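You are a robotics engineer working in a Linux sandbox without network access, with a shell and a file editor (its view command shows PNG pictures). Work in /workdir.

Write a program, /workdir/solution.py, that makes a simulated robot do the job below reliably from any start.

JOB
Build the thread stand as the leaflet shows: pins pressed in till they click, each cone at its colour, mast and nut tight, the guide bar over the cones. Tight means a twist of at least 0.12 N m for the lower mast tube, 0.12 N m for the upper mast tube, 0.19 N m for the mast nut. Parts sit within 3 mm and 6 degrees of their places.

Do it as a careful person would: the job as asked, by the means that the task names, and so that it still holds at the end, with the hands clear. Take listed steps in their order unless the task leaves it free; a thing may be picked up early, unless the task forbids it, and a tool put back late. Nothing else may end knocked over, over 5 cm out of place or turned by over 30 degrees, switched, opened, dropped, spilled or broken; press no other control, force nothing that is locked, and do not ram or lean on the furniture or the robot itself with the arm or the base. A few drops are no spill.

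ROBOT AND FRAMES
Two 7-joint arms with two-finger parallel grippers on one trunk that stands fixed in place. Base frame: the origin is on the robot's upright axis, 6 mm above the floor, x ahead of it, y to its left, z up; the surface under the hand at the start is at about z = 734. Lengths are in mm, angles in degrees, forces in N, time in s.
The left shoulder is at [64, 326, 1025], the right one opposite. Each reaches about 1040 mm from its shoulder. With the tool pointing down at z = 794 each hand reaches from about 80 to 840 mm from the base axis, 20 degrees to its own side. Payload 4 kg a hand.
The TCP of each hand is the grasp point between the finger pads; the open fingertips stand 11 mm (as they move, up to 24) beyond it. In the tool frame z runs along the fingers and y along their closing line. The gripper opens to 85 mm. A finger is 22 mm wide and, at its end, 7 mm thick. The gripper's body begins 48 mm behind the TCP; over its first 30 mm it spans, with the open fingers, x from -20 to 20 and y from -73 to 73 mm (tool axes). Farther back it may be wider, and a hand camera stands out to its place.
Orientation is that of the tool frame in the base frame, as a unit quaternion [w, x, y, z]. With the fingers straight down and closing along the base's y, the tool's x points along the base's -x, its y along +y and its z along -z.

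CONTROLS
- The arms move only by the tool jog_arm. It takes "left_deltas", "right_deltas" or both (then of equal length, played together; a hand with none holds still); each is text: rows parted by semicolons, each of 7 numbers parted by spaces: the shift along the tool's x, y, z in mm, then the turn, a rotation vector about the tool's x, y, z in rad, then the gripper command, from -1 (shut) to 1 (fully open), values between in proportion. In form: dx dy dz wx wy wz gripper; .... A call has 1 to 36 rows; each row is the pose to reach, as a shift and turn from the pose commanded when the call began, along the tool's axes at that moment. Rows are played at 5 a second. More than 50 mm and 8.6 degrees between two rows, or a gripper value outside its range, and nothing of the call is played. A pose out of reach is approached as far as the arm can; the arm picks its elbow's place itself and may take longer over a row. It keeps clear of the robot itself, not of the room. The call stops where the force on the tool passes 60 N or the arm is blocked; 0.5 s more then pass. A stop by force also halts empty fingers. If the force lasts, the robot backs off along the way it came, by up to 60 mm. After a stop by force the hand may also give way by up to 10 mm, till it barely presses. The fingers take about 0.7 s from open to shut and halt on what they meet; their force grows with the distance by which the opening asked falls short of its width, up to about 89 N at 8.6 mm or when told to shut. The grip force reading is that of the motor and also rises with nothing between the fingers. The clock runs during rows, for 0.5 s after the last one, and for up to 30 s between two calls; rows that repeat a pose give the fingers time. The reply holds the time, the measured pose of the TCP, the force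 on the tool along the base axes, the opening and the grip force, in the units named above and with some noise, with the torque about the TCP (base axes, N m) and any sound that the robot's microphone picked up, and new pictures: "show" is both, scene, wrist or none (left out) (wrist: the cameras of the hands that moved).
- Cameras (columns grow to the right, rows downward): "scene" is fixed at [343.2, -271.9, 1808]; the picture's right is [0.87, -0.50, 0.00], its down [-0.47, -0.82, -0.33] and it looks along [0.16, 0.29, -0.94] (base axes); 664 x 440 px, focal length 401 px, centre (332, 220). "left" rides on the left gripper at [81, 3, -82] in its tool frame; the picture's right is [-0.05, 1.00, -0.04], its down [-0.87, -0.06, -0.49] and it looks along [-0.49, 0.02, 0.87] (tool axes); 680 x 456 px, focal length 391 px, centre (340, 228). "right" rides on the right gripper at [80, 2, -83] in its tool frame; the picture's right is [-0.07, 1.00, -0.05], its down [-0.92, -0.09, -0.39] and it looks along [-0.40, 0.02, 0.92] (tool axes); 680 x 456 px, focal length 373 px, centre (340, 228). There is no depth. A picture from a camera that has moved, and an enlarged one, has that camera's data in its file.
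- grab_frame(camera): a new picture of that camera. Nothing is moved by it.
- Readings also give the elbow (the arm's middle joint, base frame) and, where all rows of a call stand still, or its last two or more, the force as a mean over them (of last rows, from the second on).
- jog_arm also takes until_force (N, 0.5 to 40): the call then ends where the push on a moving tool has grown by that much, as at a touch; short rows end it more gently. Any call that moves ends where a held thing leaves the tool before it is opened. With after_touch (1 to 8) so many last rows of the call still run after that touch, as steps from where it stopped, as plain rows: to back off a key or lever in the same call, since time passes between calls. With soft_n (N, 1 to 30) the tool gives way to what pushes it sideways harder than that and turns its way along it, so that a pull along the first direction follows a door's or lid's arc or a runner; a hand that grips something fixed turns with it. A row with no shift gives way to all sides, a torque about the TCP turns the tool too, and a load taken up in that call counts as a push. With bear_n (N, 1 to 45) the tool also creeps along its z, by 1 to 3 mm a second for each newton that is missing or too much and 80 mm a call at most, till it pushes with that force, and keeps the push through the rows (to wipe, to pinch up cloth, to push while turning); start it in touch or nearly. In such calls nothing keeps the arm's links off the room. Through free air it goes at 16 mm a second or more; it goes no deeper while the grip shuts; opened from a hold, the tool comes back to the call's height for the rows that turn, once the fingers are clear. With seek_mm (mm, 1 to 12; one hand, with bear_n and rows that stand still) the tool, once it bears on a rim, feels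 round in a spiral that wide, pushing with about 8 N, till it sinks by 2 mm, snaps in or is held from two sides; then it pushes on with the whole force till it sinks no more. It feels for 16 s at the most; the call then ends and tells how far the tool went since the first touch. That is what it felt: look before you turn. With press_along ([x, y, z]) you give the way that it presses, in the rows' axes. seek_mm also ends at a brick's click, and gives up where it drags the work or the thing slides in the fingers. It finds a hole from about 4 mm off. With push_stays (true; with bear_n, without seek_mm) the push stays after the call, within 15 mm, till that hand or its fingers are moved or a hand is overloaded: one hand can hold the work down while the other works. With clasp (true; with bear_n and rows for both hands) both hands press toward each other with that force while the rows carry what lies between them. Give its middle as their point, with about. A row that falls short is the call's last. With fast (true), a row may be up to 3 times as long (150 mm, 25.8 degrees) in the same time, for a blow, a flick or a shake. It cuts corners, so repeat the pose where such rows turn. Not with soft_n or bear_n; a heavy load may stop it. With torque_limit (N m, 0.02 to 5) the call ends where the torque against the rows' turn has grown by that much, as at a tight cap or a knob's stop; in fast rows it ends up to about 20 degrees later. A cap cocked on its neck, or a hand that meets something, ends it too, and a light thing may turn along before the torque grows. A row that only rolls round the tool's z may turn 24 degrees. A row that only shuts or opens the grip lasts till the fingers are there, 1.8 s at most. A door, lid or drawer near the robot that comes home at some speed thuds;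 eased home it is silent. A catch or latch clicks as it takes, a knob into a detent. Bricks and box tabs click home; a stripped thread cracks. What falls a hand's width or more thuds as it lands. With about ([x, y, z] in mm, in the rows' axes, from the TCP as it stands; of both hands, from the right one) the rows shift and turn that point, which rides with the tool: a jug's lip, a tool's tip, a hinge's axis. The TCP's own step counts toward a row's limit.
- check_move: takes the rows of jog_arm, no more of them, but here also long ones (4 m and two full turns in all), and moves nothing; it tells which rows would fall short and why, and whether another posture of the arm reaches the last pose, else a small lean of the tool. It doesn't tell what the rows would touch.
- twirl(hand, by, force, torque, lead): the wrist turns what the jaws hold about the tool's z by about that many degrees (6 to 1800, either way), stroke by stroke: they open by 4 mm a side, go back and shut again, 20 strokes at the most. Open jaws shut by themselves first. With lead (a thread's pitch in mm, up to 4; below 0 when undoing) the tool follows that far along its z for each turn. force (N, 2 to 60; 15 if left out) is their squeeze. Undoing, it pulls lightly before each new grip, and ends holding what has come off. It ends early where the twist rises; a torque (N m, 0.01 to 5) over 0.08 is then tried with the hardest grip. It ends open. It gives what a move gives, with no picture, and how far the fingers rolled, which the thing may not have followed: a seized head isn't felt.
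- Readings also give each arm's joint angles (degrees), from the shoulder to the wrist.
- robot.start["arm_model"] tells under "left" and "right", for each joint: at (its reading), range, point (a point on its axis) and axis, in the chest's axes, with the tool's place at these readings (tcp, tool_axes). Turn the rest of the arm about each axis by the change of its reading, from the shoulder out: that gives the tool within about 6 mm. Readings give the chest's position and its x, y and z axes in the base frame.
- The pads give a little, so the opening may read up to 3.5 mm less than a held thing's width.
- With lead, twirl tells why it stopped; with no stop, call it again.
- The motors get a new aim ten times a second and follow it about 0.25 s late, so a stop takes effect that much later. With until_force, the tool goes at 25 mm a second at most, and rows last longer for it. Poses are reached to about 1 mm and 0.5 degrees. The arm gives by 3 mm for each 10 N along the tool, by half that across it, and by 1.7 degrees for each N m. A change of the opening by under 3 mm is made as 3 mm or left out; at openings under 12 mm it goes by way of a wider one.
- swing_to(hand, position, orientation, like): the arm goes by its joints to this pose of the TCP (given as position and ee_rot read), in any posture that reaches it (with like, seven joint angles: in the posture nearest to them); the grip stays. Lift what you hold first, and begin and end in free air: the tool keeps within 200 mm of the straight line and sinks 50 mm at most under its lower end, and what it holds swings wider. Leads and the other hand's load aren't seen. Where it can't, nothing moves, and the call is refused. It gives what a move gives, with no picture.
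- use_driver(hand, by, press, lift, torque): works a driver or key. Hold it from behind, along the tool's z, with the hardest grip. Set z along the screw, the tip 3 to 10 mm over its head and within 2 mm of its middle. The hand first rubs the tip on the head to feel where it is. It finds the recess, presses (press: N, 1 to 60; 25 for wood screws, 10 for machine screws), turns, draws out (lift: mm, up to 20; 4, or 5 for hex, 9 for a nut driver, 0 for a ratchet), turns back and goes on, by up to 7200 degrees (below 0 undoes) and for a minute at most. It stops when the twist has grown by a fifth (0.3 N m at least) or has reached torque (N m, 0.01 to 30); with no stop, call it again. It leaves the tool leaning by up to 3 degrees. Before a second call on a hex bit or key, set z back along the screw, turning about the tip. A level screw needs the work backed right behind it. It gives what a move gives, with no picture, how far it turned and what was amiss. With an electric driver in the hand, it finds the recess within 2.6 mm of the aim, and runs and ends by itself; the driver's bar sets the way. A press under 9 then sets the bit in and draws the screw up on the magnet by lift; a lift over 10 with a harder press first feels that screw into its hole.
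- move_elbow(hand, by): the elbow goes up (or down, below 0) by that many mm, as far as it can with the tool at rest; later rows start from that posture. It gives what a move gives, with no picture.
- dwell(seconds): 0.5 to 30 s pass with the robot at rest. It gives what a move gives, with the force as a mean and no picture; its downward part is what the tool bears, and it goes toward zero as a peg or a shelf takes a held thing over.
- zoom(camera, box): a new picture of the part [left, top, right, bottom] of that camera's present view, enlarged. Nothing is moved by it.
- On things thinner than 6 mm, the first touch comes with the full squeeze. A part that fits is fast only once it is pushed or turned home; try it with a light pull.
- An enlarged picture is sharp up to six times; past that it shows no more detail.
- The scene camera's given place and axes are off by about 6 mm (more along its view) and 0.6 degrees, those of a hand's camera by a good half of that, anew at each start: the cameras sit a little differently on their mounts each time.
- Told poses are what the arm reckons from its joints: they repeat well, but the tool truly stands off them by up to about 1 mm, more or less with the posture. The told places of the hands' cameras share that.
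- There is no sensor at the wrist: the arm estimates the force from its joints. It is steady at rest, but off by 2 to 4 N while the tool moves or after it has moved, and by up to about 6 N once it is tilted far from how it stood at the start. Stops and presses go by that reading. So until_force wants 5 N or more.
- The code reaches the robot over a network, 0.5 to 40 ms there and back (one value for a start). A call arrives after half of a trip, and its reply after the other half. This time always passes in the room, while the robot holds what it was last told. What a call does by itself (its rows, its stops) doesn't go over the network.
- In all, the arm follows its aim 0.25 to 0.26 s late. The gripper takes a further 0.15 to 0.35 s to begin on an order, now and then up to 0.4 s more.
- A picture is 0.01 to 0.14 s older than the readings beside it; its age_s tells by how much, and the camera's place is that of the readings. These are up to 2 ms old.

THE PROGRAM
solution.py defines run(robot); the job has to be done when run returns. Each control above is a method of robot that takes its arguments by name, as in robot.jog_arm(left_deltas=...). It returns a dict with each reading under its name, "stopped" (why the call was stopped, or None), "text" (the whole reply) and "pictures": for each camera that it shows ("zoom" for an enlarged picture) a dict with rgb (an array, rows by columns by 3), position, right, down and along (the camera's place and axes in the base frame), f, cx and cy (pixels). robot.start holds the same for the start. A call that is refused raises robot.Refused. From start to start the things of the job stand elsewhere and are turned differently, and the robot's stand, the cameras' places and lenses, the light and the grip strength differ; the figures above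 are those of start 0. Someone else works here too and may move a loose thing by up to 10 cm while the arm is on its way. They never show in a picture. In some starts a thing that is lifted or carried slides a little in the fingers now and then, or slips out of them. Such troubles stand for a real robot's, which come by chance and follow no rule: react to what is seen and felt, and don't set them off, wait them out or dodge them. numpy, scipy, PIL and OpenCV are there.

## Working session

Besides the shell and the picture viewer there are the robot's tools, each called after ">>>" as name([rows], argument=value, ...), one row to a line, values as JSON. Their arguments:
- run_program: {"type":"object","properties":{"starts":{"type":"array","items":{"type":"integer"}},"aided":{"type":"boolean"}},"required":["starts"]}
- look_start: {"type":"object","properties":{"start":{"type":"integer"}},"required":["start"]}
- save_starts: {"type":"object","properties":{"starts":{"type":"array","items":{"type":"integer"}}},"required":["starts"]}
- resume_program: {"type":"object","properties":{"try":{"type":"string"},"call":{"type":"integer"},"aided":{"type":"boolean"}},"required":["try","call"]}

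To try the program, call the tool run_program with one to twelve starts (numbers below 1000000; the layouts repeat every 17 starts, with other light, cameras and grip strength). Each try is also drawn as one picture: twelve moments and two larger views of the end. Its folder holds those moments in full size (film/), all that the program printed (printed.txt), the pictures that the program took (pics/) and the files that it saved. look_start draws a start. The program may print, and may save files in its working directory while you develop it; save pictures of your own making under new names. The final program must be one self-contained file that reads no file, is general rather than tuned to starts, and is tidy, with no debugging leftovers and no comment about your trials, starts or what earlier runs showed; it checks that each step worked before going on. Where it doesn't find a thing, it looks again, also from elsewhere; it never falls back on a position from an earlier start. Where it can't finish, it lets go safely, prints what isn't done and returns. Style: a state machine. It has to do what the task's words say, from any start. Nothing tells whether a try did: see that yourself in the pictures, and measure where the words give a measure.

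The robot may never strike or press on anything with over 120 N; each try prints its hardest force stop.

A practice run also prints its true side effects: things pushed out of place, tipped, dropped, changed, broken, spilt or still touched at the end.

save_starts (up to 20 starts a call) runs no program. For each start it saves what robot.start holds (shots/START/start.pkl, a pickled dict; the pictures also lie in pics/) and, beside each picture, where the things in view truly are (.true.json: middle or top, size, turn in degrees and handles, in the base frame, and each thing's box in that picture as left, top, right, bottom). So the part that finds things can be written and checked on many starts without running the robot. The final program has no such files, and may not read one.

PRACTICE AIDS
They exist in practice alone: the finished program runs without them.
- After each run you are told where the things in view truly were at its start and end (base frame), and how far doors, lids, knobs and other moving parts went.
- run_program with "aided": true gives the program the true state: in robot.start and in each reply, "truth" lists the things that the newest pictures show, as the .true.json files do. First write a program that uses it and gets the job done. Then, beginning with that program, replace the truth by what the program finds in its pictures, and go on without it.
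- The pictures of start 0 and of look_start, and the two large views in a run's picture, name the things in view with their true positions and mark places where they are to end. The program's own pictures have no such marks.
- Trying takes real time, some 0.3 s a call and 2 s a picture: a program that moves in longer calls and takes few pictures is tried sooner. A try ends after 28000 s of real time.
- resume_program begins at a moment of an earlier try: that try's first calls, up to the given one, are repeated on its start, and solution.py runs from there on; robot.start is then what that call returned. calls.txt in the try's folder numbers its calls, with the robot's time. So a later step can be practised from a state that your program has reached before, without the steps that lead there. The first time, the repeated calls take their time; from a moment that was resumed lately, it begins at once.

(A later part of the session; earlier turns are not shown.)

```bash
cd /workdir && cat src/10_geometry.py src/30_vision.py src/35_finding.py
```

```text
import collections
import contextlib
import functools
import itertools
import re

import cv2
import numpy as np
from scipy import ndimage
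from scipy.optimize import least_squares
from scipy.spatial import cKDTree
from scipy.spatial.transform import Rotation

UP = np.array([0.0, 0.0, 1.0])


# ---------------------------------------------------------------- geometry

def norm(v):
    return np.linalg.norm(v, axis=-1)


def unit(v):
    v = np.asarray(v, float)
    return v / np.maximum(norm(v), 1e-9)[..., None]


def dot(a, b):
    return np.einsum("...i,...i->...", a, b)


def turn(vector):
    """Rotation matrix of a rotation vector in degrees."""
    return Rotation.from_rotvec(np.array(vector, float), degrees=True).as_matrix()


def heading(angle):
    """Level unit vector at an azimuth in degrees."""
    a = np.radians(angle)
    return np.stack([np.cos(a), np.sin(a), np.zeros_like(a)], -1)


def azimuth(v):
    return np.degrees(np.arctan2(v[..., 1], v[..., 0]))


def angle_between(a, b):
    return np.degrees(np.arctan2(norm(np.cross(a, b)), dot(a, b)))


def wrap(angle):
    return (angle + 180.0) % 360.0 - 180.0


def swing(a, b):
    """The shortest rotation that takes direction a to direction b."""
    axis = np.cross(a, b) + 1e-8 * np.cross(a, [0.6, 0.8, 0.0])
    return turn(unit(axis) * angle_between(a, b)[..., None])


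class Pose:
    """A frame: its origin p and its axes, the columns of R."""

    def __init__(self, p=(0, 0, 0), R=None):
        self.p = np.array(p, float)
        self.R = np.eye(3) if R is None else np.array(R, float)

    @property
    def axis(self):
        return self.R[:, 2]

    @property
    def tilt(self):
        return angle_between(self.axis, UP)

    @property
    def angle(self):
        return np.degrees(Rotation.from_matrix(self.R).magnitude())

    def __mul__(self, other):
        return Pose(self.p + self.R @ other.p, self.R @ other.R)

    def inverse(self):
        return Pose(-self.R.T @ self.p, self.R.T)

    def at(self, local):
        return np.asarray(local, float) @ self.R.T + self.p

    def local(self, points):
        return (np.asarray(points, float) - self.p) @ self.R

    def shifted(self, by):
        return Pose(self.p + by, self.R)

    def turned(self, R, about):
        return Pose(about + R @ (self.p - about), R @ self.R)

    def nudged(self, step):
        """Shifted and turned along its own axes, by mm and degrees."""
        return self * Pose(step[:3], turn(step[3:6]))



# ------------------------------------------------------------------ vision

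def camera_pose(picture):
    axes = np.stack([picture["right"], picture["down"], picture["along"]], 1)
    return Pose(picture["position"], Rotation.from_matrix(axes).as_matrix())


def fingertip(width):
    """How far the fingertips stand beyond the TCP at this opening."""
    return np.sqrt(57.15**2 - (width / 2 - 5.9) ** 2) - 32.85


def hand_boxes(width):
    """The hand as boxes (lowest and highest corner) in the tool's frame, the fingers first."""
    y, z = min(width, OPEN) / 2, fingertip(min(width, OPEN))
    finger = np.array([[(-11, y, z - 16), (11, y + 7.6, z)],
                       [(-11, y, z - 37), (11, y + 14, z - 16)],
                       [(-19.5, y, z - 57), (19.5, y + 33, z - 37)],
                       [(-19.5, 8 + y / 5, -48), (19.5, 56 + y / 2.5, z - 57)]])
    fingers = np.stack([finger, np.sort(finger * [1, -1, 1], 1)], 1).reshape(-1, 2, 3)
    palm, body = [(-20, -73, -78), (20, 73, -48)], [(-42, -48, -140), (42, 48, -76)]
    camera, wrist = [(40, -32, -175), (120, 32, -64)], [(-70, -50, -360), (50, 50, -95)]
    return np.vstack([fingers, [palm, body, camera, wrist]])


def corners(boxes):
    return boxes[..., list(itertools.product((0, 1), repeat=3)), range(3)]


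class View:
    """A picture from a hand's camera."""

    def __init__(self, arm, picture):
        self.arm, self.tool, self.hinges, self.width = arm, arm.told, arm.hinges, arm.width
        self.rgb, self.told = np.asarray(picture["rgb"], np.uint8), camera_pose(picture)
        self.f, self.centre = picture["f"], np.array([picture["cx"], picture["cy"]]) - 0.5
        self.size = np.array(self.rgb.shape[1::-1])
        self.place_camera()

    def place_camera(self):
        self.camera = self.arm.trued(self.told, self.hinges).nudged(self.arm.lens_error)
        self.open = np.pad(np.ones(self.size[::-1] - 8, np.uint8), 4)
        self.blank(self.arm.trued(self.tool, self.hinges), hand_boxes(self.width)[:6])

    def blank(self, tool, boxes):
        """Leaves out what a hand hides."""
        for outline in self.project(tool.at(corners(boxes + [[-1], [1]]))):
            cv2.fillConvexPoly(self.open, cv2.convexHull(outline.astype(np.int32)), 0)

    def project(self, points):
        rays = self.camera.local(points)
        return self.centre + self.f * rays[..., :2] / np.maximum(rays[..., 2:], 5)

    def rays(self, pixels):
        return unit(np.c_[(pixels - self.centre) / self.f, np.ones(len(pixels))])

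    def shows(self, points):
        u, v = np.moveaxis(np.clip(self.project(points) + 0.5, 0, self.size - 1).astype(int), -1, 0)
        return self.open[v, u] > 0

    def sees(self, part):
        return self.shows(part.pose.at(part.shape.skin[::7])).mean() > 0.3

    def smooth(self):
        return cv2.GaussianBlur(self.rgb.astype(np.float32), (0, 0), 0.8) + 25

    def grain(self):
        """The way that edges run at each pixel: a vector of their doubled angle, 0 to 1 long."""
        light = np.log(self.smooth)
        gx, gy = (cv2.Sobel(light, -1, *way, scale=0.25) for way in ((1, 0), (0, 1)))
        xx, yy, xy = dot(gx, gx), dot(gy, gy), dot(gx, gy)
        faint = 0.003 + 4 * np.quantile((xx + yy)[::4, ::4], 0.3)
        return np.dstack([xx - yy, 2 * xy]) * (self.open / (xx + yy + faint))[..., None]

    def paints(self):
        """Where each paint may be. Plain is clear of edges, white is lighter than its ground."""
        hsv = cv2.cvtColor((self.smooth - 25).clip(0, 254) / 255, cv2.COLOR_RGB2HSV)
        hsv[..., 0] = (hsv[..., 0] + 60) % 360 - 60
        masks = {paint: cv2.inRange(hsv, *bounds) & self.open for paint, bounds in PAINTS.items()}
        light = np.log(cv2.GaussianBlur(self.smooth, (0, 0), 1))
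        contrast = cv2.morphologyEx(light, cv2.MORPH_GRADIENT, np.ones((7, 7))).max(2)
        relief = cv2.morphologyEx(light[..., 2], cv2.MORPH_TOPHAT, np.ones((41, 41)))
        masks["plain"], masks["rough"] = self.open & (contrast < 0.15), self.open & (contrast > 0.15)
        masks["steel"] &= contrast > 0.1
        masks["white"] = masks["pale"] & (relief > 0.11)
        return masks

    def from_above(self, image, grid, level):
        """An image of this view laid onto the cells of a level plane."""
        plane = self.camera.R.T @ np.c_[[0, grid.step, 0], [grid.step, 0, 0],
                                        np.r_[grid.corner, level] - self.camera.p]
        lens = np.c_[[self.f, 0, 0], [0, self.f, 0], [*self.centre, 1]]
        return cv2.warpPerspective(image, lens @ plane, grid.shape[::-1],
                                   flags=cv2.WARP_INVERSE_MAP | cv2.INTER_NEAREST)

    def trace(self, part, screens=()):
        """A part's edges in this picture: points, pixels, normals and lengths."""
        edges = part.shape.edges(part.pose.local(self.camera.p)) * part.size
        points = part.pose.at(edges[:, :3] + part.shape.middle * (1 - part.size))
        pixels = self.project(points)
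        along = self.project(points + 0.1 * edges[:, 3:] @ part.pose.R.T) - pixels
        lengths = 10 * norm(along) * self.camera.local(points)[:, 2] / self.f
        for screen in screens:
            lengths = lengths * ~screen.hides(points, self.camera.p)
        return points, pixels, unit(along)[:, ::-1] * [1, -1], lengths

    def probe(self, pixels, normals, reach):
        """The nearest clear edge along each normal: how far it is, and how well it agrees."""
        count = int(np.clip(2 * reach + 2, 4, 30))
        step = max(1.0, (2 * reach + 2) / count)
        ways = np.arange(-count, count + 1) * step
        spots = pixels[:, None] + ways[:, None] * normals[:, None]
        aside = normals[:, None, ::-1] * [1, -1]
        shades = sum(sample(self.smooth, spots + k * aside) for k in (-1.2, 0, 1.2))
        slopes = norm(shades[:, 2:] - shades[:, :-2])
        a, b, c = slopes[:, :-2], slopes[:, 1:-1], slopes[:, 2:]
        peaks = (b >= a) & (b > c)
        offsets = ways[2:-2] + peaks * step * (a - c) / np.minimum(2 * (a - 2 * b + c), -1e-6)
        agree = peaks * dot(sample(self.grain, spots[:, 2:-2]), doubled(normals)[:, None]).clip(0)
        best = np.arange(len(pixels)), np.argmax(agree * b**0.3 * np.exp(-0.5 * (offsets / reach) ** 2), 1)
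        return offsets[best], agree[best]


def sample(image, pixels):
    return cv2.remap(image, np.ascontiguousarray(pixels, np.float32), None, cv2.INTER_LINEAR)


def doubled(normals):
    x, y = normals.T
    return np.c_[x * x - y * y, 2 * x * y]


def calibrate(arms, views):
    """Finds how the cameras truly sit, so that the rays to the same features meet.

    Returns the points where they meet."""
    sift = cv2.SIFT_create(900, contrastThreshold=0.015, enable_precise_upscale=True)
    features = []
    for view in views:
        keys, marks = sift.detectAndCompute(cv2.cvtColor(view.rgb, cv2.COLOR_RGB2GRAY),
                                            cv2.erode(view.open, np.ones((25, 25))))
        features.append((view.rays(np.array([key.pt for key in keys]).reshape(-1, 2)), marks))
    pairs, rays = [], []
    for i, j in itertools.combinations([k for k, f in enumerate(features) if len(f[0]) > 2], 2):
        for best, second in cv2.BFMatcher().knnMatch(features[i][1], features[j][1], 2):
            if best.distance < 0.72 * second.distance:
                pairs.append((i, j))
                rays.append((features[i][0][best.queryIdx], features[j][0][best.trainIdx]))
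    pairs, rays = np.array(pairs), np.array(rays)

    def meet(errors):
        cameras = [v.told.nudged(errors.reshape(2, 6)[arms.index(v.arm)]) for v in views]
        p, q = np.array([c.p for c in cameras])[pairs.T]
        r, s = np.einsum("nkij,nkj->kni", np.array([c.R for c in cameras])[pairs], rays)
        across = np.cross(r, s)
        far_r, far_s = (dot(np.cross(q - p, w), across) / dot(across, across) for w in (s, r))
        gaps = dot(q - p, unit(across)) / np.hypot(far_r, far_s) * views[0].f
        sound = (np.minimum(far_r, far_s) > 120) & (norm(across) > 0.15)
        return gaps, p + r * far_r[:, None], sound

    spread = np.tile([3, 3, 6, 0.35, 0.35, 0.35], 2)
    errors = np.zeros(12)
    for limit, blur in ((14, 3), (4, 1), (1.5, 0.3)):
        gaps, _, sound = meet(errors)
        keep = sound & (abs(gaps) < limit)
        pairs, rays = pairs[keep], rays[keep]
        errors = least_squares(lambda e: np.r_[meet(e)[0], 0.1 * e / spread], errors,
                               loss="cauchy", f_scale=blur, x_scale=spread).x
    for arm, error in zip(arms, errors.reshape(2, 6)):
        arm.lens_error = error
    for view in views:
        view.place_camera()
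    gaps, points, _ = meet(errors)
    return points[abs(gaps) < 0.6]


class Part:
    """A shape at a pose, and how well the pictures bear that out (0 to 1).

    Support counts all of its edges alike; the score stresses those across its length."""

    def __init__(self, shape, pose):
        self.shape, self.pose, self.size = shape, pose, 1.0
        self.support = self.score = 0.0

    def nudge(self, change, axes):
        turned = self.pose.turned(turn(axes @ change[3:6]), self.middle)
        self.pose, self.size = turned.shifted(axes @ change[:3]), self.size + change[6]

    @property
    def middle(self):
        return self.pose.at(self.shape.middle)

    @property
    def skin(self):
        return self.pose.at(self.shape.skin)

    @property
    def extent(self):
        return norm(self.shape.skin - self.shape.middle).max()

    def hides(self, points, eye):
        if not isinstance(self.shape, Lathe):
            return np.zeros(len(points), bool)
        points, rays = self.pose.local(points), unit(eye - points) @ self.pose.R
        ends = np.sort(([0.1, self.shape.length - 0.1] - points[:, 2:]) / (rays[:, 2:] + 1e-9))
        nearest = -dot(points[:, :2], rays[:, :2]) / (dot(rays[:, :2], rays[:, :2]) + 1e-9)
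        ways = np.clip(nearest, *ends.T)
        passed = points + ways[:, None] * rays
        return norm(passed[:, :2]) < self.shape.radius_at(passed[:, 2]) + 1.5

    def overlaps(self, other):
        a, b = (part.pose.at(part.shape.core) for part in (self, other))
        return norm(a[:, None] - b).min() < self.shape.girth + other.shape.girth


class Misfit:
    """How far the edges in a picture lie from those of a part, in units of the reach."""

    def __init__(self, view, part, reach, screens=()):
        self.points, pixels, normals, lengths = view.trace(part, screens)
        mm = view.camera.local(self.points)[:, 2].clip(5) / view.f
        span = max(1.0, reach / np.median(mm))
        offsets, agree = view.probe(pixels, normals, span)
        self.table = np.c_[offsets / span, agree, lengths * view.shows(self.points)]
        pull = np.c_[normals, -dot(normals, pixels - view.centre) / view.f] @ view.camera.R.T
        self.pull = pull / (mm * span)[:, None]

    def effects(self, about, axes):
        """How its edges move with a shift, a turn in degrees, and a growth of the part."""
        arms = self.points - about
        twists = np.radians(np.cross(arms, self.pull))
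        return np.c_[self.pull @ axes, twists @ axes, dot(arms, self.pull)]


def settle(table, effects, moved):
    """The step that best removes the misfit, and how well each edge then fits."""
    misses, agree, lengths = table.T
    step = np.zeros_like(moved)
    for _ in range(8):
        weighted = effects.T * (agree * lengths / (1 + 3 * (misses - effects @ step) ** 2) ** 2)
        step = np.linalg.solve(weighted @ effects + np.eye(len(step)), weighted @ misses - moved)
    return step, agree * np.exp(-(misses - effects @ step) ** 2)


def fit(part, views, reaches, shift, twist=(0, 0, 0), growth=0.0, axes=np.eye(3), screens=()):
    """A copy of the part, moved till its edges lie on those in the pictures.

    It looks for edges within each of the reaches (mm) in turn. Shift and twist (along and
    about the axes) and growth tell how far off the part is likely to be."""
    part = Part(part.shape, part.pose)
    spread, moved = np.r_[shift, twist, growth], np.zeros(7)
    views = [view for view in views if view.sees(part)]
    for reach in reaches if views else ():
        misfits = [Misfit(view, part, reach, screens) for view in views]
        effects = np.vstack([m.effects(part.middle, axes) for m in misfits]) * spread
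        table = np.vstack([m.table for m in misfits])
        step, support = settle(table, effects, moved)
        across = (unit(np.vstack([m.pull for m in misfits])) @ part.pose.R @ part.shape.long_way) ** 2
        lengths = table[:, 2:] * np.c_[np.ones_like(across), across]
        shares = support @ lengths / (lengths.sum(0) + [30, 5])
        part.support, part.score = shares[0], np.sqrt(shares.prod())
        part.nudge(step * spread, axes)
        moved += step
    return part


def likeliest(parts):
    return max(parts, key=lambda part: part.score)


def refine_calibration(arms, views, parts):
    """Improves the errors of the cameras and the joints with the edges of parts that are found."""
    spread = np.r_[np.tile([1, 1, 2, 0.15, 0.15, 0.15, 0], 2), np.full(14, 0.06),
                   np.tile([2, 2, 2, 1, 1, 1, 0.005], len(parts))]
    moved = np.zeros_like(spread)
    for reach in (3, 2, 1.5, 1, 1):
        tables, effects = [], []
        for (k, part), view in itertools.product(enumerate(parts), views):
            if view.sees(part):
                misfit, side = Misfit(view, part, reach), arms.index(view.arm)
                block = np.zeros((len(misfit.points), 4 + len(parts), 7))
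                block[:, side] = -misfit.effects(view.camera.p, view.camera.R)
                for joint, (point, axis) in enumerate(view.hinges):
                    block[:, 2 + side, joint] = -misfit.effects(point, np.eye(3))[:, 3:6] @ axis
                block[:, 4 + k] = misfit.effects(part.middle, np.eye(3))
                tables.append(misfit.table)
                effects.append(block.reshape(len(block), -1) * spread)
        step, _ = settle(np.vstack(tables), np.vstack(effects), moved)
        moved += step
        changes = (step * spread).reshape(-1, 7)
        for side, arm in enumerate(arms):
            arm.lens_error += changes[side, :6]
            arm.joint_error += changes[2 + side]
        for part, change in zip(parts, changes[4:]):
            part.nudge(change, np.eye(3))
        for view in views:
            view.place_camera()


class Grid:
    """Square cells that cover a rectangle of the table."""

    def __init__(self, corner, far_corner, step=2.0):
        self.corner, self.step = np.array(corner, float), step
        self.shape = tuple(((far_corner - self.corner) / step).astype(int).tolist())

    def points(self, cells):
        return np.pad(self.corner + self.step * cells, ((0, 0), (0, 1)))

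    def near(self, points, distance):
        """The cells that lie within a distance of any of the points."""
        cells = np.zeros(self.shape, np.uint8)
        for point in points:
            row, column = np.rint((point[:2] - self.corner) / self.step).astype(int).tolist()
            cv2.circle(cells, (column, row), round(distance / self.step), 1, -1)
        return cells > 0

    def read(self, image, points):
        """An image's values at points; 0 outside of it."""
        cells = np.rint((points[..., :2] - self.corner) / self.step).astype(int)
        within = np.clip(cells, 0, np.subtract(self.shape, 1))
        return image[within[..., 0], within[..., 1]] * (within == cells).all(-1)


WORK_AREA = Grid((250, -850), (930, 750))


class Search:
    """Looks for shapes at every cell of the work area, in several pictures at once."""

    def __init__(self, views):
        self.views, self.grid, self.shares = views, WORK_AREA, {}

    def share(self, paint, level):
        """Which share of the pictures shows this paint at each cell of a level."""
        if (paint, level) not in self.shares:
            seen, painted = np.zeros((2, *self.grid.shape), np.uint8)
            for view in self.views:
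                seen += view.from_above(view.open, self.grid, level)
                painted += view.from_above(view.paints[paint], self.grid, level)
            self.shares[paint, level] = painted / np.maximum(seen, 1.5, dtype=np.float32)
        return self.shares[paint, level]

    def match(self, shape, rest, places):
        """How well the pictures' edges follow a shape's, at places near each other."""
        centre = places.mean(0)
        support, total = np.zeros((2, len(places)))
        for view in self.views:
            if not view.shows(rest.at(shape.middle) + places[::9]).any():
                continue
            points, _, normals, lengths = view.trace(Part(shape, rest.shifted(centre)))
            marks = np.searchsorted(np.cumsum(lengths), (np.arange(40) + 0.5) / 40 * lengths.sum())
            rays = (view.camera.local(points[marks]).astype(np.float32)
                    + ((places - centre) @ view.camera.R).astype(np.float32)[:, None])
            lens = np.c_[[view.f, 0, 0], [0, view.f, 0], [*view.centre, 1], np.zeros(3)]
            pixels = cv2.perspectiveTransform(rays, lens)
            grain = sample(view.grain, pixels).reshape(len(places), -1)
            support += grain @ doubled(normals[marks]).ravel().astype(np.float32) * lengths.sum() / 40
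            total += sample(view.open, pixels).sum(1) * lengths.sum() / 40
        return support / (total + 0.4 * total.max() + 1)

    def polish(self, shape, pose, flat=False):
        """The pose near the given one in which the shape matches best; if flat, on the same level."""
        shifts = np.mgrid[-4.5:5:1.5, -4.5:5:1.5, -7.5:8:2.5].reshape(3, -1).T
        if flat:
            shifts = np.mgrid[-12:13:1.0, -3:4:1.0, 0:1].reshape(3, -1).T @ turn(-UP * azimuth(pose.axis))
        dice, best = np.random.default_rng(0), -1
        for spread in (0, 0, *np.geomspace(9, 1, 16 if flat else 50)):
            trial = pose.turned(turn(dice.normal(0, spread, 3) * (UP if flat else 1)), pose.at(shape.middle))
            scores = self.match(shape, trial, shifts)
            if scores.max() > best:
                best, pose = scores.max(), trial.shifted(shifts[scores.argmax()])
        return pose

    def guesses(self, shape, rests, count, spots, allowed=None):
        """The likeliest poses of a shape that rests in one of the given ways."""
        best, choice = np.zeros(self.grid.shape), np.zeros(self.grid.shape, int)
        for index, rest in enumerate(rests):
            cells = None
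            for paint, spot in spots or shape.spots:
                spot = rest.at(spot)
                share = self.share(paint, 4 * round(spot[2] / 4))
                if cells is None:
                    cells = np.argwhere(share > 0.45) - np.rint(spot[:2] / self.grid.step).astype(int)
                    cells = cells[((cells >= 0) & (cells < self.grid.shape)).all(1)]
                cells = cells[self.grid.read(share, self.grid.points(cells) + spot) > 0.45]
            if allowed is not None:
                cells = cells[allowed[tuple(cells.T)]]
            tiles = cells // 40 @ [1, 1000]
            for tile in np.unique(tiles):
                near = cells[tiles == tile]
                scores = self.match(shape, rest, self.grid.points(near))
                better = scores > best[tuple(near.T)]
                best[tuple(near[better].T)], choice[tuple(near[better].T)] = scores[better], index
        peaks = np.argwhere((best == ndimage.maximum_filter(best, 9)) & (best > 0.08))
        peaks = peaks[np.argsort(-best[tuple(peaks.T)])[:40 * count if shape.slim else count]]
        poses = [rests[choice[tuple(cell)]].shifted(place)
                 for cell, place in zip(peaks, self.grid.points(peaks))]
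        return sorted(poses, key=lambda pose: -self.distinct(shape, pose))[:count] if shape.slim else poses

    def distinct(self, shape, pose):
        """How much better a rod matches than it would farther along, as on a board's long rim."""
        here, *beyond = self.match(shape, pose, np.outer([0, -1, 1], pose.axis * shape.length))
        return here - max(0, *beyond) * (pose.tilt > 30)
```

```bash
cd /workdir && ls runs | tail -12; cat dev/lt.sh dev/lg.sh; cat dev/build.sh; cat dev/rec.py; cat dev/ed.py; cp -r src dev/src_ctx6
```

```text
022_start121
022_start124
022_start130
022_start140
023_start124
023_start129
023_start130
023_start140
024_start137
024_start138
024_start149
024_start150
#!/bin/sh
# terse log
/workdir/dev/lg.sh $1 $2 $3 3000 | grep -v -E " support | base [01]| place | stands |seen 0\.[4-9]| down | height " | sed -E 's/(search \[[^]]*\] [0-9]).*TRUTH/\1 TRUTH/; s/(size [0-9.]+ table [0-9.]+).*/\1/; s/>(choose|approach|take|carry|align|insert|fasten|release|verify|recover|search) //g' | cut -c1-${4:-170}
#!/bin/sh
# lg.sh RUN from to [width]: log lines by call number
awk -v a=$2 -v b=$3 '{ if (match($0,/\[[0-9]+ [0-9]+\//)) { n=substr($0,RSTART+1,RLENGTH)+0; if (n>=a && n<=b) print } }' /workdir/runs/$1/log.txt | sed -E 's/([0-9]\.[0-9]{2})[0-9]+/\1/g; s/\.0([],])/\1/g; s/  +/ /g; s/\[([0-9]+) [0-9]+\/[0-9]+s\]/#\1/' | cut -c1-${4:-200}
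#!/bin/sh
# build.sh dev|final
cd /workdir
if [ "$1" = final ]; then cat src/*.py | grep -v -E '^\s*(LOG|SHOW)\(' > solution.py; else cat src/*.py dev/rec.py > solution.py; echo "_INJECT={$2}" >> solution.py; fi
python3 -c "import ast;ast.parse(open('solution.py').read())"; wc -l solution.py

# ---- recorder (development only)
import pickle as _pk, time as _tm, builtins as _bi
cv2.setNumThreads(1)
def _pack(r):
    r=dict(r); r['pictures']={k:{**{a:b for a,b in p.items() if a!='rgb'},'png':cv2.imencode('.png',np.ascontiguousarray(p['rgb']))[1]} for k,p in (r.get('pictures') or {}).items()}; return r
class _Rec:
    def __init__(s,robot): s._r=robot; s.Refused=robot.Refused; s.start=robot.start; s.n=0; s.sim=0; s.t0=_tm.time(); s.f=open('calls.pks','wb'); s.put(('start',{},_pack(robot.start),0))
    def put(s,x): _pk.dump(x,s.f); s.f.flush()
    def __getattr__(s,name):
        def call(**kw):
            t=_tm.time(); s.n+=1
            if s.n>1500 or t-s.t0>5700: raise RuntimeError('dev guard')
            try: r=_inject(s._r,kw) if name=='jog_arm' and _due(kw) else getattr(s._r,name)(**kw)
            except s.Refused as e: s.put((name,kw,str(e),0)); raise
            s.sim=r.get('time_s',s.sim); s.put((name,kw,_pack(r),_tm.time()-t))
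            if name=='check_move' and 'every row' not in r['text']: LOG('CHECK',r['text'][-330:].replace('\n',' '))
            if r.get('heard') not in(None,'snap'): LOG('HEARD',r['heard'])
            for x in r.get('truth') or []: _T[:]=[y for y in _T if not(y['name']==x['name'] and norm(np.subtract(y['centre'],x['centre']))<12)]+[{**x,'n':s.n}]
            pass
            return r
        return call
_T=[]; _state=['']; _dropped=set(); _rng=np.random.default_rng()
def _barlog():
    b=_B.bench; st=b.kit.steps[-2]; seat=b.seat(st); far=_B.other(_B.arm).snap(seat.at(st.shape.middle)-UP*60,190)
    p=max((fit(Part(st.shape,seat*Pose(R=turn(UP*a))),[far],(5,3,2,1,1),(1,1,1),(2,2,3)) for a in range(-20,11,5)),key=lambda p:p.score)
    LOG('barlog',p.score,azimuth(seat.R.T@p.pose.R[:,0]),[(x['name'][:12],x['yaw'],x['tilt']) for x in _T if x['n']==_R.n and any(k in x['name'] for k in('guide bar','stand base','tube','nut')) and 'board' not in x['name']])
def _due(kw):
    a=_B.arm; k=a.side+'_deltas'
    return _state[0]=='carry' and k in kw and kw[k].count(';')>8 and _B.step not in _dropped and (_dropped.add(_B.step) or _rng.random()<_INJECT.get(_B.step.number,0))
def _inject(rb,kw):
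    k=_B.arm.side+'_deltas'; rows=kw[k].split(';'); n=int(len(rows)*_rng.uniform(.4,.95)); rows=[r if i<n-3 else ' '.join(r.split()[:6]+[str(min(1,(_B.arm.width+14)/42.5-1))]) for i,r in enumerate(rows[:n])]
    rb.jog_arm(**{k:';'.join(rows+rows[-1:]*2)}); r=dict(rb.jog_arm(**{k:'0 0 0 0 0 0 -1'})); r['stopped']='INJECTED DROP of the '+_B.step.shape.name; return r
def LOG(*a):
    a=[f'{x:.2f}' if isinstance(x,float) else x for x in a]
    if a[0]=='>' and a[1] in('recover','choose','search','inspect'): _dump(a[1])
    if a[0]=='search' and _B.step: a=[*a,'TRUTH',[(x['name'][:10],x['centre'],x['tilt']) for x in _T if x['n']>_R.n-16 and 'board' not in x['name'] and {'pin':'pin','cone holder':'holder','mast nut':'nut'}.get(_B.step.shape.name,_B.step.shape.name[:3]+'' if _B.step.number!=5 else _B.step.shape.name.split()[0]+' th') in x['name'] and all(norm(p.middle-x['centre'])>6 for p in _B.bench.parts())]]
    if a[0]=='>': _state[0]=a[1]
    if a[0]=='>': _bi.print(f'>{a[1]}',end=' ',file=_log,flush=True)
    else: _bi.print(f'[{_R.n} {_R.sim:.0f}/{_tm.time()-_R.t0:.0f}s]',*a,file=_log,flush=True)
def SHOW(views,parts):
    ims=[]
    for v in views:
        im=v.rgb[...,::-1].copy()
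        for p in parts:
            if not v.shows(p.skin).any(): continue
            m=Misfit(v,p,.7)
            for q,(e,a,l) in zip(v.project(m.points),m.table):
                if l>0: cv2.circle(im,tuple(np.round(q*16).astype(int).tolist()),12,(0,255,0) if a*np.exp(-e*e)>.3 else (255,0,255),-1,cv2.LINE_AA,4)
        im[cv2.Canny(v.open*255,50,100)>0]=(255,255,0)
        ims.append(cv2.resize(im,(680,456)))
    if ims: cv2.imwrite(f'show{_R.n:04d}.jpg',np.hstack(ims))
_seen=[]
def print(*a):
    LOG('!!',*a)
    if _seen.count(a)<2: _bi.print(f'[{_R.n}]',*(str(x)[:110] for x in a))
    _seen.append(a)
def _dump(tag):
    b=_B; keep=b.robot; b.robot=None
    for a in b.arms: a.robot=None
    class P(_pk.Pickler):
        def persistent_id(s,o):
            if isinstance(o,type) and globals().get(o.__name__) is o: return o.__name__
            if isinstance(o,View): return 'None'
    try: P(open(f'state{_R.n:04d}_{tag}.pkl','wb')).dump(b)
    except Exception as e: _bi.print('dump',repr(e),file=_log)
    b.robot=keep
    for a in b.arms: a.robot=keep
def run(robot):
    global _R,_log,_B
    np.set_printoptions(precision=1,suppress=True,linewidth=200,legacy='1.25')
    _R=_Rec(robot); _log=open('log.txt','w')
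    _B=Builder(_R); _B.run()
import glob
def sub(a,b):
    fs=[f for f in glob.glob('/workdir/src/*.py') if a in open(f).read()]
    assert len(fs)==1 and open(fs[0]).read().count(a)==1,(a,fs)
    s=open(fs[0]).read(); open(fs[0],'w').write(s.replace(a,b))
def fn(name,new,cls=None):
    """replace a def (up to the next def/class/blank-dedent)"""
    import ast
    hits=[]
    for f in glob.glob('/workdir/src/*.py'):
        t=ast.parse(open(f).read())
        for n in t.body:
            for m in ([n] if cls is None else [])+(n.body if isinstance(n,ast.ClassDef) and cls in(None,n.name) else []):
                if isinstance(m,(ast.FunctionDef,ast.ClassDef)) and m.name==name: hits.append((f,min([m.lineno]+[d.lineno for d in m.decorator_list]),m.end_lineno))
    assert len(hits)==1,(name,hits)
    f,a,b=hits[0]; L=open(f).read().split('\n'); new=new.strip('\n')
    L[a-1:b+(not new)]=new.split('\n') if new else []; open(f,'w').write('\n'.join(L))
```

```bash
cd /workdir; ls dev/src_ctx6; grep -n "PLAN mast nut" runs/024_start149/log.txt | cut -c1-120; dev/lg.sh 024_start149 560 760 230 | sed -E 's/(search \[[^]]*\] [0-9]).*TRUTH/\1 TRUTH/' | head -90
```

```text
10_geometry.py
20_shapes.py
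30_vision.py
35_finding.py
40_arm.py
50_bench.py
60_planning.py
70_builder.py
284:>choose [715 1253/1834s] PLAN mast nut left 3.18 [ 589.4 -109.8  780.1] lean 9.00 urg 0  None
291:>inspect >choose [741 1283/1860s] PLAN mast nut right 2.89 [ 553.3 -169.4  776.4] lean 18.00 urg 0  None
303:>choose [758 1302/1887s] PLAN mast nut left 0.44 [581.2  74.8 994.8] lean 0.27 urg 2  None
315:>choose [778 1436/2167s] PLAN mast nut left 0.23 [580.2  74.8 991.1] lean 0.26 urg 2  None
333:>choose [842 1592/2484s] PLAN mast nut left 0.28 [581.4  74.8 988.3] lean 0.00 urg 1  None
#562 INSPECT upper mast tube [580.1 75.6 917.3] 0.20 -> 0.14 0.15 [-1.1 2.8 1.3] 2
#574 INSPECT upper mast tube [765.2 178. 752.3] 0.18 -> 0.25 0.25 [ 6.5 -1. 0.1] 93
>survey #643 stands upper mast tube [([572, 52, 821], 0, 0.54), ([926, -462, 812], 1, 0.2)]
#643 size 0.98 table 743.06 [596.4 44.2 760. ] 0.16 22 [('guide bar', [566, 452, 757], 0.61, 5), ('mast nut', [590, -112, 759], 0.79, 0), ('upper mast tube', [572, 52, 821], 0.54, 0)]
>inspect >choose #643 PLAN upper mast tube left 1.22 [571.9 52. 851.4] lean 0.00 urg 1 None
>approach #649 seen 0.44 0.20 0.54 [ 0.2 0. -0. ]
>take #651 width 12.40 12.32 [-0.1 0.2 91. ]
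>carry #651 place 0.00 [580.7 75.2 946. ] 0.17 (623.20, 73.91, 112.59)
>align #655 support 0.34 [ 0. -0.1 0. ]
#655 base 0.84 [596.3 44.1 760. ] anchor lower mast tube 0.57 [ 0.1 -0.1 -0. ]
#655 held 0.65 0.65 [-1.1 -0.2 -0.1] 0.12 off [ -0.8 -12.1 26.9] 12.40
>insert #657 height [ 0.2 -0.8 4. ]
>fasten >release >verify #661 support 0.31 [-0.1 -0.1 0. ]
#661 base 0.82 [596.3 44.5 760. ] anchor lower mast tube 0.57 [0.5 0.3 0.6]
#661 VERIFY upper mast tube 0.58 [-0.1 -0.2 2.9] 0.38 -19.69 False
>choose #661 PLAN upper mast tube left 0.11 [581.3 74.7 948.7] lean 0.24 urg 2 None
>approach #664 seen 0.53 0.46 0.58 [-0.1 -0.2 0. ]
>take #666 width 12.40 12.32 [ 1.1 0.3 90.2]
>fasten >screw #667 twirl 1020.00 6 None [581.8 74.6 943.9]
#668 twirl 22.00 2 the twist at the wrist rose to the torque asked for [581.4 74.6 943.5]
#670 tighten 9.02 [0.01, -0.32, 0.03] None 44.40
#671 tighten 9.75 [0.13, -0.31, 0.04] None 53.50
#672 tighten 9.41 [-0.18, -0.11, 0.09] None 62.20
>release >verify #676 support 0.28 [ 0.1 -0. 0. ]
#676 base 0.69 [596.3 44.1 760. ] anchor lower mast tube 0.00 [ 0.1 -0.1 0. ]
#676 VERIFY upper mast tube 0.64 [ 0.1 -0.2 0.2] 0.23 -0.03 True
>choose #676 PLAN guide bar left 2.14 [570.8 456.9 778.1] lean 4.21 urg 0 None
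>approach #679 seen 0.73 0.74 0.61 [ 0.7 -0.1 -0. ]
>take #680 down True [-0. 0.5 -1.4]
#681 width 13.30 13.69 [29.2 0.4 21.9]
>carry #681 place 0.56 [591.8 52.2 975.9] 9.18 (616.77, 68.74, 139.04)
#683 !! Setback: the left arm INJECTED DROP of the guide bar
>recover >search #697 stands guide bar [([576, 462, 757], 5, 0.73), ([587, 454, 756], 3, 0.23)]
#697 search [572.8 430.3 763.1] 4 TRUTH [('thread gui', [582, 469, 758], 4)]
>inspect >choose #697 PLAN guide bar left 1.93 [578.7 465.6 777.8] lean 4.53 urg 0 None
>approach #700 seen 0.57 0.63 0.73 [-0.2 -0.2 -0. ]
>take #701 down True [ 0.2 -0.2 -1.8]
#702 width 13.30 13.69 [-28. 0.3 26.2]
>carry #702 place 0.14 [593.5 50.2 975.9] 0.17 (655.64, 81.81, -36.12)
>align #706 support 0.17 [-0. 0.1 0. ]
#706 base 0.67 [596.7 43.7 760. ] anchor upper mast tube 0.53 [0.2 0.2 0.2]
#706 held 0.45 0.45 [ 0.5 -0.4 -0.1] 0.49 off [-3.8 11.1 42.4] 13.30
>insert #708 height [ 0.3 -0.2 0.2]
>fasten >swivel >release >verify #713 support 0.13 [ 0.1 -0.1 0. ]
#713 base 0.58 [596.6 43.9 760. ] anchor upper mast tube 0.41 [ 0.2 0.3 -0. ]
#713 VERIFY guide bar 0.52 [-0.1 -0.4 -1.4] 1.46 0.18 True
>check_bar #715 BAR 0.61 0.12 3.67 [-0.3 -0. 0.7]
>choose #715 PLAN mast nut left 3.18 [ 589.4 -109.8 780.1] lean 9.00 urg 0 None
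>approach #720 seen 0.63 0.61 0.79 [ 0.1 -0.3 -0. ]
>take #722 width 26.40 25.62 [-3.4 -0.2 28.2]
>carry #722 place 1.01 [581.4 76.2 994.6] 9.34 (641.31, 81.49, -94.07)
#724 !! Setback: the left arm INJECTED DROP of the mast nut
>recover >search #741 stands mast nut [([553, -165, 754], 1, 0.63), ([409, -234, 760], 1, 0.17)]
#741 search [ 589. -112.4 763.1] 4 TRUTH []
>inspect >choose #741 PLAN mast nut right 2.89 [ 553.3 -169.4 776.4] lean 18.00 urg 0 None
>approach #744 seen 0.56 0.43 0.63 [ 0.2 -0.5 0. ]
>take #746 width 26.00 25.62 [-4.6 -0.9 29.9]
>carry #746 place 1.27 [580.8 70.1 996.1] 17.89 (642.63, 67.82, 48.18)
>align #750 support 0.04 [-0.4 0. 0. ]
#750 base 0.78 [596.4 44.3 760. ] anchor upper mast tube 0.44 [ 0.5 -1.1 -1.1]
#750 held 0.46 0.46 [0.6 0.3 0.1] 1.41 off [ -1.5 -10.3 25.7] 26.00
>insert #752 height [-0.6 -0.5 1.2]
>fasten >release >verify #756 support 0.09 [ 0.5 -0.2 0. ]
#756 base 0.74 [596.3 44.1 760. ] anchor upper mast tube 0.57 [ 0.9 -1.5 -1.4]
#756 VERIFY mast nut 0.52 [ 0.2 -0.5 1.7] 0.15 -50.06 False
>check_bar #758 BAR 0.43 -0.14 3.41 [ 1. -0. -0.1]
>choose #758 PLAN mast nut left 0.44 [581.2 74.8 994.8] lean 0.27 urg 2 None
```

```bash
cd /workdir && cat dev/data.py dev/calls.py; ls runs/024_start149 | grep -v show | head -80 | tr '\n' ' '
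```

```text
import glob,pickle,sys,time,os
for f in sorted(glob.glob('/workdir/src/*.py')): exec(compile(open(f).read(),f,'exec'))
np.set_printoptions(precision=2,suppress=True,linewidth=220)
cv2.setNumThreads(1)
def unpack(r):
    if isinstance(r,str): return r
    r=dict(r); r['pictures']={k:{**p,'rgb':cv2.imdecode(p['png'],1)} for k,p in r['pictures'].items()}; return r
class Fake: pass
SETS={int(f.split('start')[1].split('/')[0]):f for f in sorted(glob.glob('/workdir/runs/01[5-7]*/calls.pkl'))}
SETS.pop(33)
def load(s,cal=True):
    f=SETS.get(s,s); L=pickle.load(open(f,'rb')); rb=Fake(); rb.start=unpack(L[0][2]); A=[Arm(rb,k) for k in('left','right')]; V=[]; T=[]
    for n,kw,r,t in L:
        if isinstance(r,str): continue
        for x in r.get('truth') or []:
            if not any(y['name']==x['name'] and norm(np.subtract(y['centre'],x['centre']))<15 for y in T): T.append(x)
        if 'left_position' in r:
            for a in A: a.read(r)
        if n=='grab_frame': a=A[kw['camera']=='right']; V.append(View(a,unpack(r)['pictures'][a.side]))
    pts=None; c=f.replace('calls.pkl','cal.pkl')
    if cal:
        if not os.path.exists(c): pts=calibrate(A,V); pickle.dump(([a.lens_error for a in A],pts),open(c,'wb'))
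        e,pts=pickle.load(open(c,'rb'))
        for a,x in zip(A,e): a.lens_error=x
        for v in V: v.place_camera()
    return A,V,T,pts
def overlay(v,parts,crop=None,sc=1,reach=1):
    im=v.rgb[...,::-1].copy(); o=np.zeros(2)
    if crop is not None:
        c,h=crop; h=h*v.f/v.camera.local(c)[2]; o=v.project(c)-h; sc=sc/(2*h)
        im=cv2.warpAffine(im,np.array([[sc,0,-o[0]*sc],[0,sc,-o[1]*sc]]),(int(round(2*h*sc)),)*2,flags=cv2.INTER_CUBIC)
    for p in parts:
        if not v.sees(p): continue
        m=Misfit(v,p,reach)
        for q,(e,a,l) in zip((v.project(m.points)-o)*sc,m.table):
            if l>0: cv2.circle(im,tuple(np.round(q*16).astype(int)),14,(0,255,0) if a*np.exp(-e*e)>.3 else (0,0,255),-1,cv2.LINE_AA,4)
    return im
def mosaic(ims,cols,f='/workdir/v/a.png'):
    ims=list(ims); ims+=[ims[0]*0]*(-len(ims)%cols); cv2.imwrite(f,np.vstack([np.hstack(ims[i:i+cols]) for i in range(0,len(ims),cols)]))
def truthparts(s,V,T):
    p,R,z=pickle.load(open(SETS[s].replace('calls','base'),'rb')); out=[Part(Base(z),Pose(p,R))]
    K=[(Lathe(c,CONE,c,z),c+' th') for c in COLOURS]+[(Lathe('hold',HOLDER,'black',z),'holder'),(Lathe('up',UPPER,'brass',z),'upper'),(Lathe('low',LOWER,'steel',z),'lower'),(Lathe('pin',PIN,'steel',z),'spool pin'),(Lathe('nut',NUT,'black',z),'nut')]
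    for sh,key in K: out+=[Part(sh,Pose(x['centre']-sh.middle)) for x in T if key in x['name'] and 'board' not in x['name'] and x['tilt']==0]
    return out

def LOG(*a): print(*a)
def SHOW(*a): pass
def calls(run):
    f=open(glob.glob(f'/workdir/runs/{run}')[0]+'/calls.pks','rb'); L=[]
    while True:
        try: L.append(pickle.load(f))
        except Exception: return L
def views_of(L,A,a,b):
    V=[]
    for i,(n,kw,r,t) in enumerate(L[:b+1]):
        if isinstance(r,str): continue
        if 'left_position' in r and i>=a-40:
            for x in A: x.read(r)
        if n in('grab_frame','zoom') and i>=a and kw['camera']!='scene': x=A[kw['camera']=='right']; V.append(View(x,list(unpack(r)['pictures'].values())[0])); V[-1].n=i
    return V
def state(run,n):
    class U(pickle.Unpickler):
        def persistent_load(s,k): return globals().get(k)
    b=U(open(sorted(glob.glob(f'/workdir/runs/{run}/state{n:04d}*'))[0],'rb')).load()
    for s in b.bench.kit.shapes:
        if isinstance(s,Lathe): s.girth=max(5,.7*s.radius_at(s.length/2)); s.core=s.middle+np.linspace(-UP,UP,11)*max(0,s.length/2-1.5*s.girth)
        else: s.core=np.array([p for _,p in s.spots])
    b.bench.__dict__.setdefault('suspects',[]); return b
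#!/usr/bin/env python3
"""calls.py RUN from to: list calls"""
import sys,pickle,glob,numpy as np
def calls(run):
    f=open(glob.glob(f'/workdir/runs/{run}')[0]+'/calls.pks','rb'); L=[]
    while True:
        try: L.append(pickle.load(f))
        except Exception: return L
if __name__=='__main__':
    np.set_printoptions(precision=0,suppress=True,linewidth=200)
    L=calls(sys.argv[1]); a,b=int(sys.argv[2]),int(sys.argv[3])
    for i,(n,kw,r,t) in enumerate(L):
        if not a<=i<=b: continue
        side=kw.get('hand') or kw.get('camera') or ('left' if 'left_deltas' in kw else 'right')
        rows=len(kw.get(side+'_deltas','').split(';')); o={k:v for k,v in kw.items() if 'deltas' not in k and k not in('press_along','hand','camera','position','orientation','box')}
        if isinstance(r,str): print(i,n,side[0],'REFUSED',r[:150]); continue
        if n=='check_move':
            if len(sys.argv)>4: print(i,'check',side[0],rows,'ok' if 'every row' in r['text'] else 'NO')
            continue
        if side+'_position' not in r: print(i,n,side[0]); continue
        I=lambda k:' '.join(f'{x:.0f}' for x in r[f'{side}_{k}'])
        print(i,n[:5],side[0],rows,o or '','t%.0f'%r['time_s'],'p',' '.join(f'{x:.1f}' for x in r[side+'_position']),'| j',I('joint angles'),'| F',I('wrist_force'),'| w',r[side+'_width'],(r['stopped'] or '')[:90],r.get('heard') or '')
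calls.pks calls.txt film film.png log.txt pics printed.txt solution.py state0075_inspect.pkl state0090_choose.pkl state0108_choose.pkl state0121_choose.pkl state0138_choose.pkl state0151_choose.pkl state0169_choose.pkl state0182_choose.pkl state0202_choose.pkl state0215_choose.pkl state0233_choose.pkl state0251_choose.pkl state0266_choose.pkl state0281_choose.pkl state0296_choose.pkl state0311_choose.pkl state0325_search.pkl state0339_choose.pkl state0339_inspect.pkl state0354_choose.pkl state0363_recover.pkl state0365_search.pkl state0377_choose.pkl state0377_inspect.pkl state0388_search.pkl state0402_choose.pkl state0402_inspect.pkl state0423_choose.pkl state0433_recover.pkl state0435_search.pkl state0447_choose.pkl state0447_inspect.pkl state0471_choose.pkl state0477_recover.pkl state0477_search.pkl state0489_choose.pkl state0489_inspect.pkl state0496_recover.pkl state0498_search.pkl state0510_choose.pkl state0510_inspect.pkl state0519_choose.pkl state0526_recover.pkl state0528_search.pkl state0543_inspect.pkl state0643_choose.pkl state0643_inspect.pkl state0661_choose.pkl state0676_choose.pkl state0683_recover.pkl state0685_search.pkl state0697_choose.pkl state0697_inspect.pkl state0715_choose.pkl state0724_recover.pkl state0726_search.pkl state0741_choose.pkl state0741_inspect.pkl state0758_choose.pkl state0778_choose.pkl state0793_recover.pkl state0793_search.pkl state0805_inspect.pkl state0842_choose.pkl state0851_recover.pkl state0871_recover.pkl state0888_recover.pkl state0900_recover.pkl state0912_recover.pkl state0924_recover.pkl state0936_recover.pkl state0948_recover.pkl 
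```

```bash
cd /workdir && dev/lg.sh 024_start149 759 852 200 | sed -E 's/(search \[[^]]*\] [0-9]).*TRUTH/\1 TRUTH/' | head -50; grep -h "size 0\|size 1" runs/024_start149/log.txt | cut -c1-100; grep -h " base 0" runs/024_start149/log.txt | sed -E 's/.*\[([0-9]+) [0-9]+\/[0-9]+s\]/#\1/' | cut -c1-45 | awk 'NR%6==1'
```

```text
>approach #764 seen 0.50 0.52 0.52 [0.6 0.4 0. ]
>take #766 width 26.00 25.62 [-0.6 0.2 27.3]
>fasten >screw #767 twirl 970.00 6 None [580.4 75.3 991.4]
#768 twirl 305.00 3 None [581.4 74.9 990. ]
#770 tighten 9.81 [-0.09, -0.21, -0.05] None 126.30
#771 tighten 9.48 [0.03, -0.37, -0.06] None 135.30
#772 tighten 9.46 [0.11, -0.76, -0.08] None 144.40
>release >verify #776 support 0.17 [-0. -0.5 0. ]
#776 base 0.83 [596.2 44.2 760. ] anchor upper mast tube 0.41 [ 1. 0.5 -1.2]
#776 VERIFY mast nut 0.31 [-0.6 -0.2 -2. ] 0.24 -0.01 False
>check_bar #778 BAR 0.51 -0.11 0.60 [ 0.2 0. -2.2]
>choose #778 PLAN mast nut left 0.23 [580.2 74.8 991.1] lean 0.26 urg 2 None
>approach #781 seen 0.58 0.58 0.31 [ 0.9 -1.4 -0. ]
>take #783 width 26.40 25.62 [ 0.4 0.1 26.9]
>fasten >screw #784 twirl 545.00 6 the twist at the wrist rose to the torque asked for [580.7 74.7 989.4]
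#785 twirl 2.00 2 the twist at the wrist rose to the torque asked for [580.7 74.8 989.5]
#787 tighten 8.88 [-0.03, -0.18, 0.27] None 28.60
#788 tighten 9.08 [-0.05, -0.38, 0.47] None 37.00
#789 tighten 9.51 [-0.17, -0.11, 0.67] None 46.10
>release >verify #793 support 0.19 [0.2 0. 0. ]
#793 base 0.55 [596.3 43.9 760. ] anchor upper mast tube 0.40 [ 0.8 0.5 -1.1]
#793 VERIFY mast nut 0.48 [-0.1 -1.1 -3.9] 0.16 -0.06 True
#793 !! Setback: the mast nut is not on its seat
>recover >search #805 stands mast nut [([582, 74, 977], 1, 0.36), ([690, 60, 770], 0, 0.19)]
#805 leans mast nut [([582, 74, 977], 1, 0.36), ([630, 56, 772], 151, 0.22)]
#805 lies mast nut [([691, 85, 773], 90, 0.57), ([692, 87, 773], 90, 0.41)]
#805 search [580.7 75.3 763.1] 4 TRUTH []
>inspect #827 INSPECT mast nut [692.4 87.4 772.8] 0.41 -> 0.55 0.37 [-0.5 -2. -0. ] 90
#842 INSPECT mast nut [581.6 74. 976.6] 0.36 -> 0.68 0.70 [-0.2 0.8 -8.5] 1
>choose #842 PLAN mast nut left 0.28 [581.4 74.8 988.3] lean 0.00 urg 1 None
>approach #845 seen 0.56 0.57 0.36 [-0. -0.6 0. ]
>take #847 width 26.00 25.62 [ 0.5 -0.3 26.4]
>carry #847 place 0.05 [580.7 75.6 992.6] 0.33 (640.97, 80.94, -87.90)
>align #851 support 0.01 [-0.4 0.2 0. ]
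#851 base 0.06 [594.5 44.4 760. ] anchor upper mast tube 0.03 [ 0.9 -0.3 -0.1]
#851 !! Setback: the base is not where it was
>begin >survey [75 66/478s] size 0.98 table 744.50 [596.4  44.  759.8] 0.16 22 [('red cone', [752.0,
[643 1055/1519s] size 0.98 table 743.06 [596.4  44.2 760. ] 0.16 22 [('guide bar', [566.0, 452.0, 75
#99 base 0.84 [596.9  44.  759.8] anchor base
#160 base 0.88 [596.6  44.  759.8] anchor bas
#227 base 0.82 [596.4  44.1 759.8] anchor bas
#281 base 0.87 [596.6  43.8 759.8] anchor bas
#354 base 0.82 [596.6  43.9 759.8] anchor bas
#471 base 0.49 [596.4  44.2 759.8] anchor bas
#713 base 0.58 [596.6  43.9 760. ] anchor upp
```

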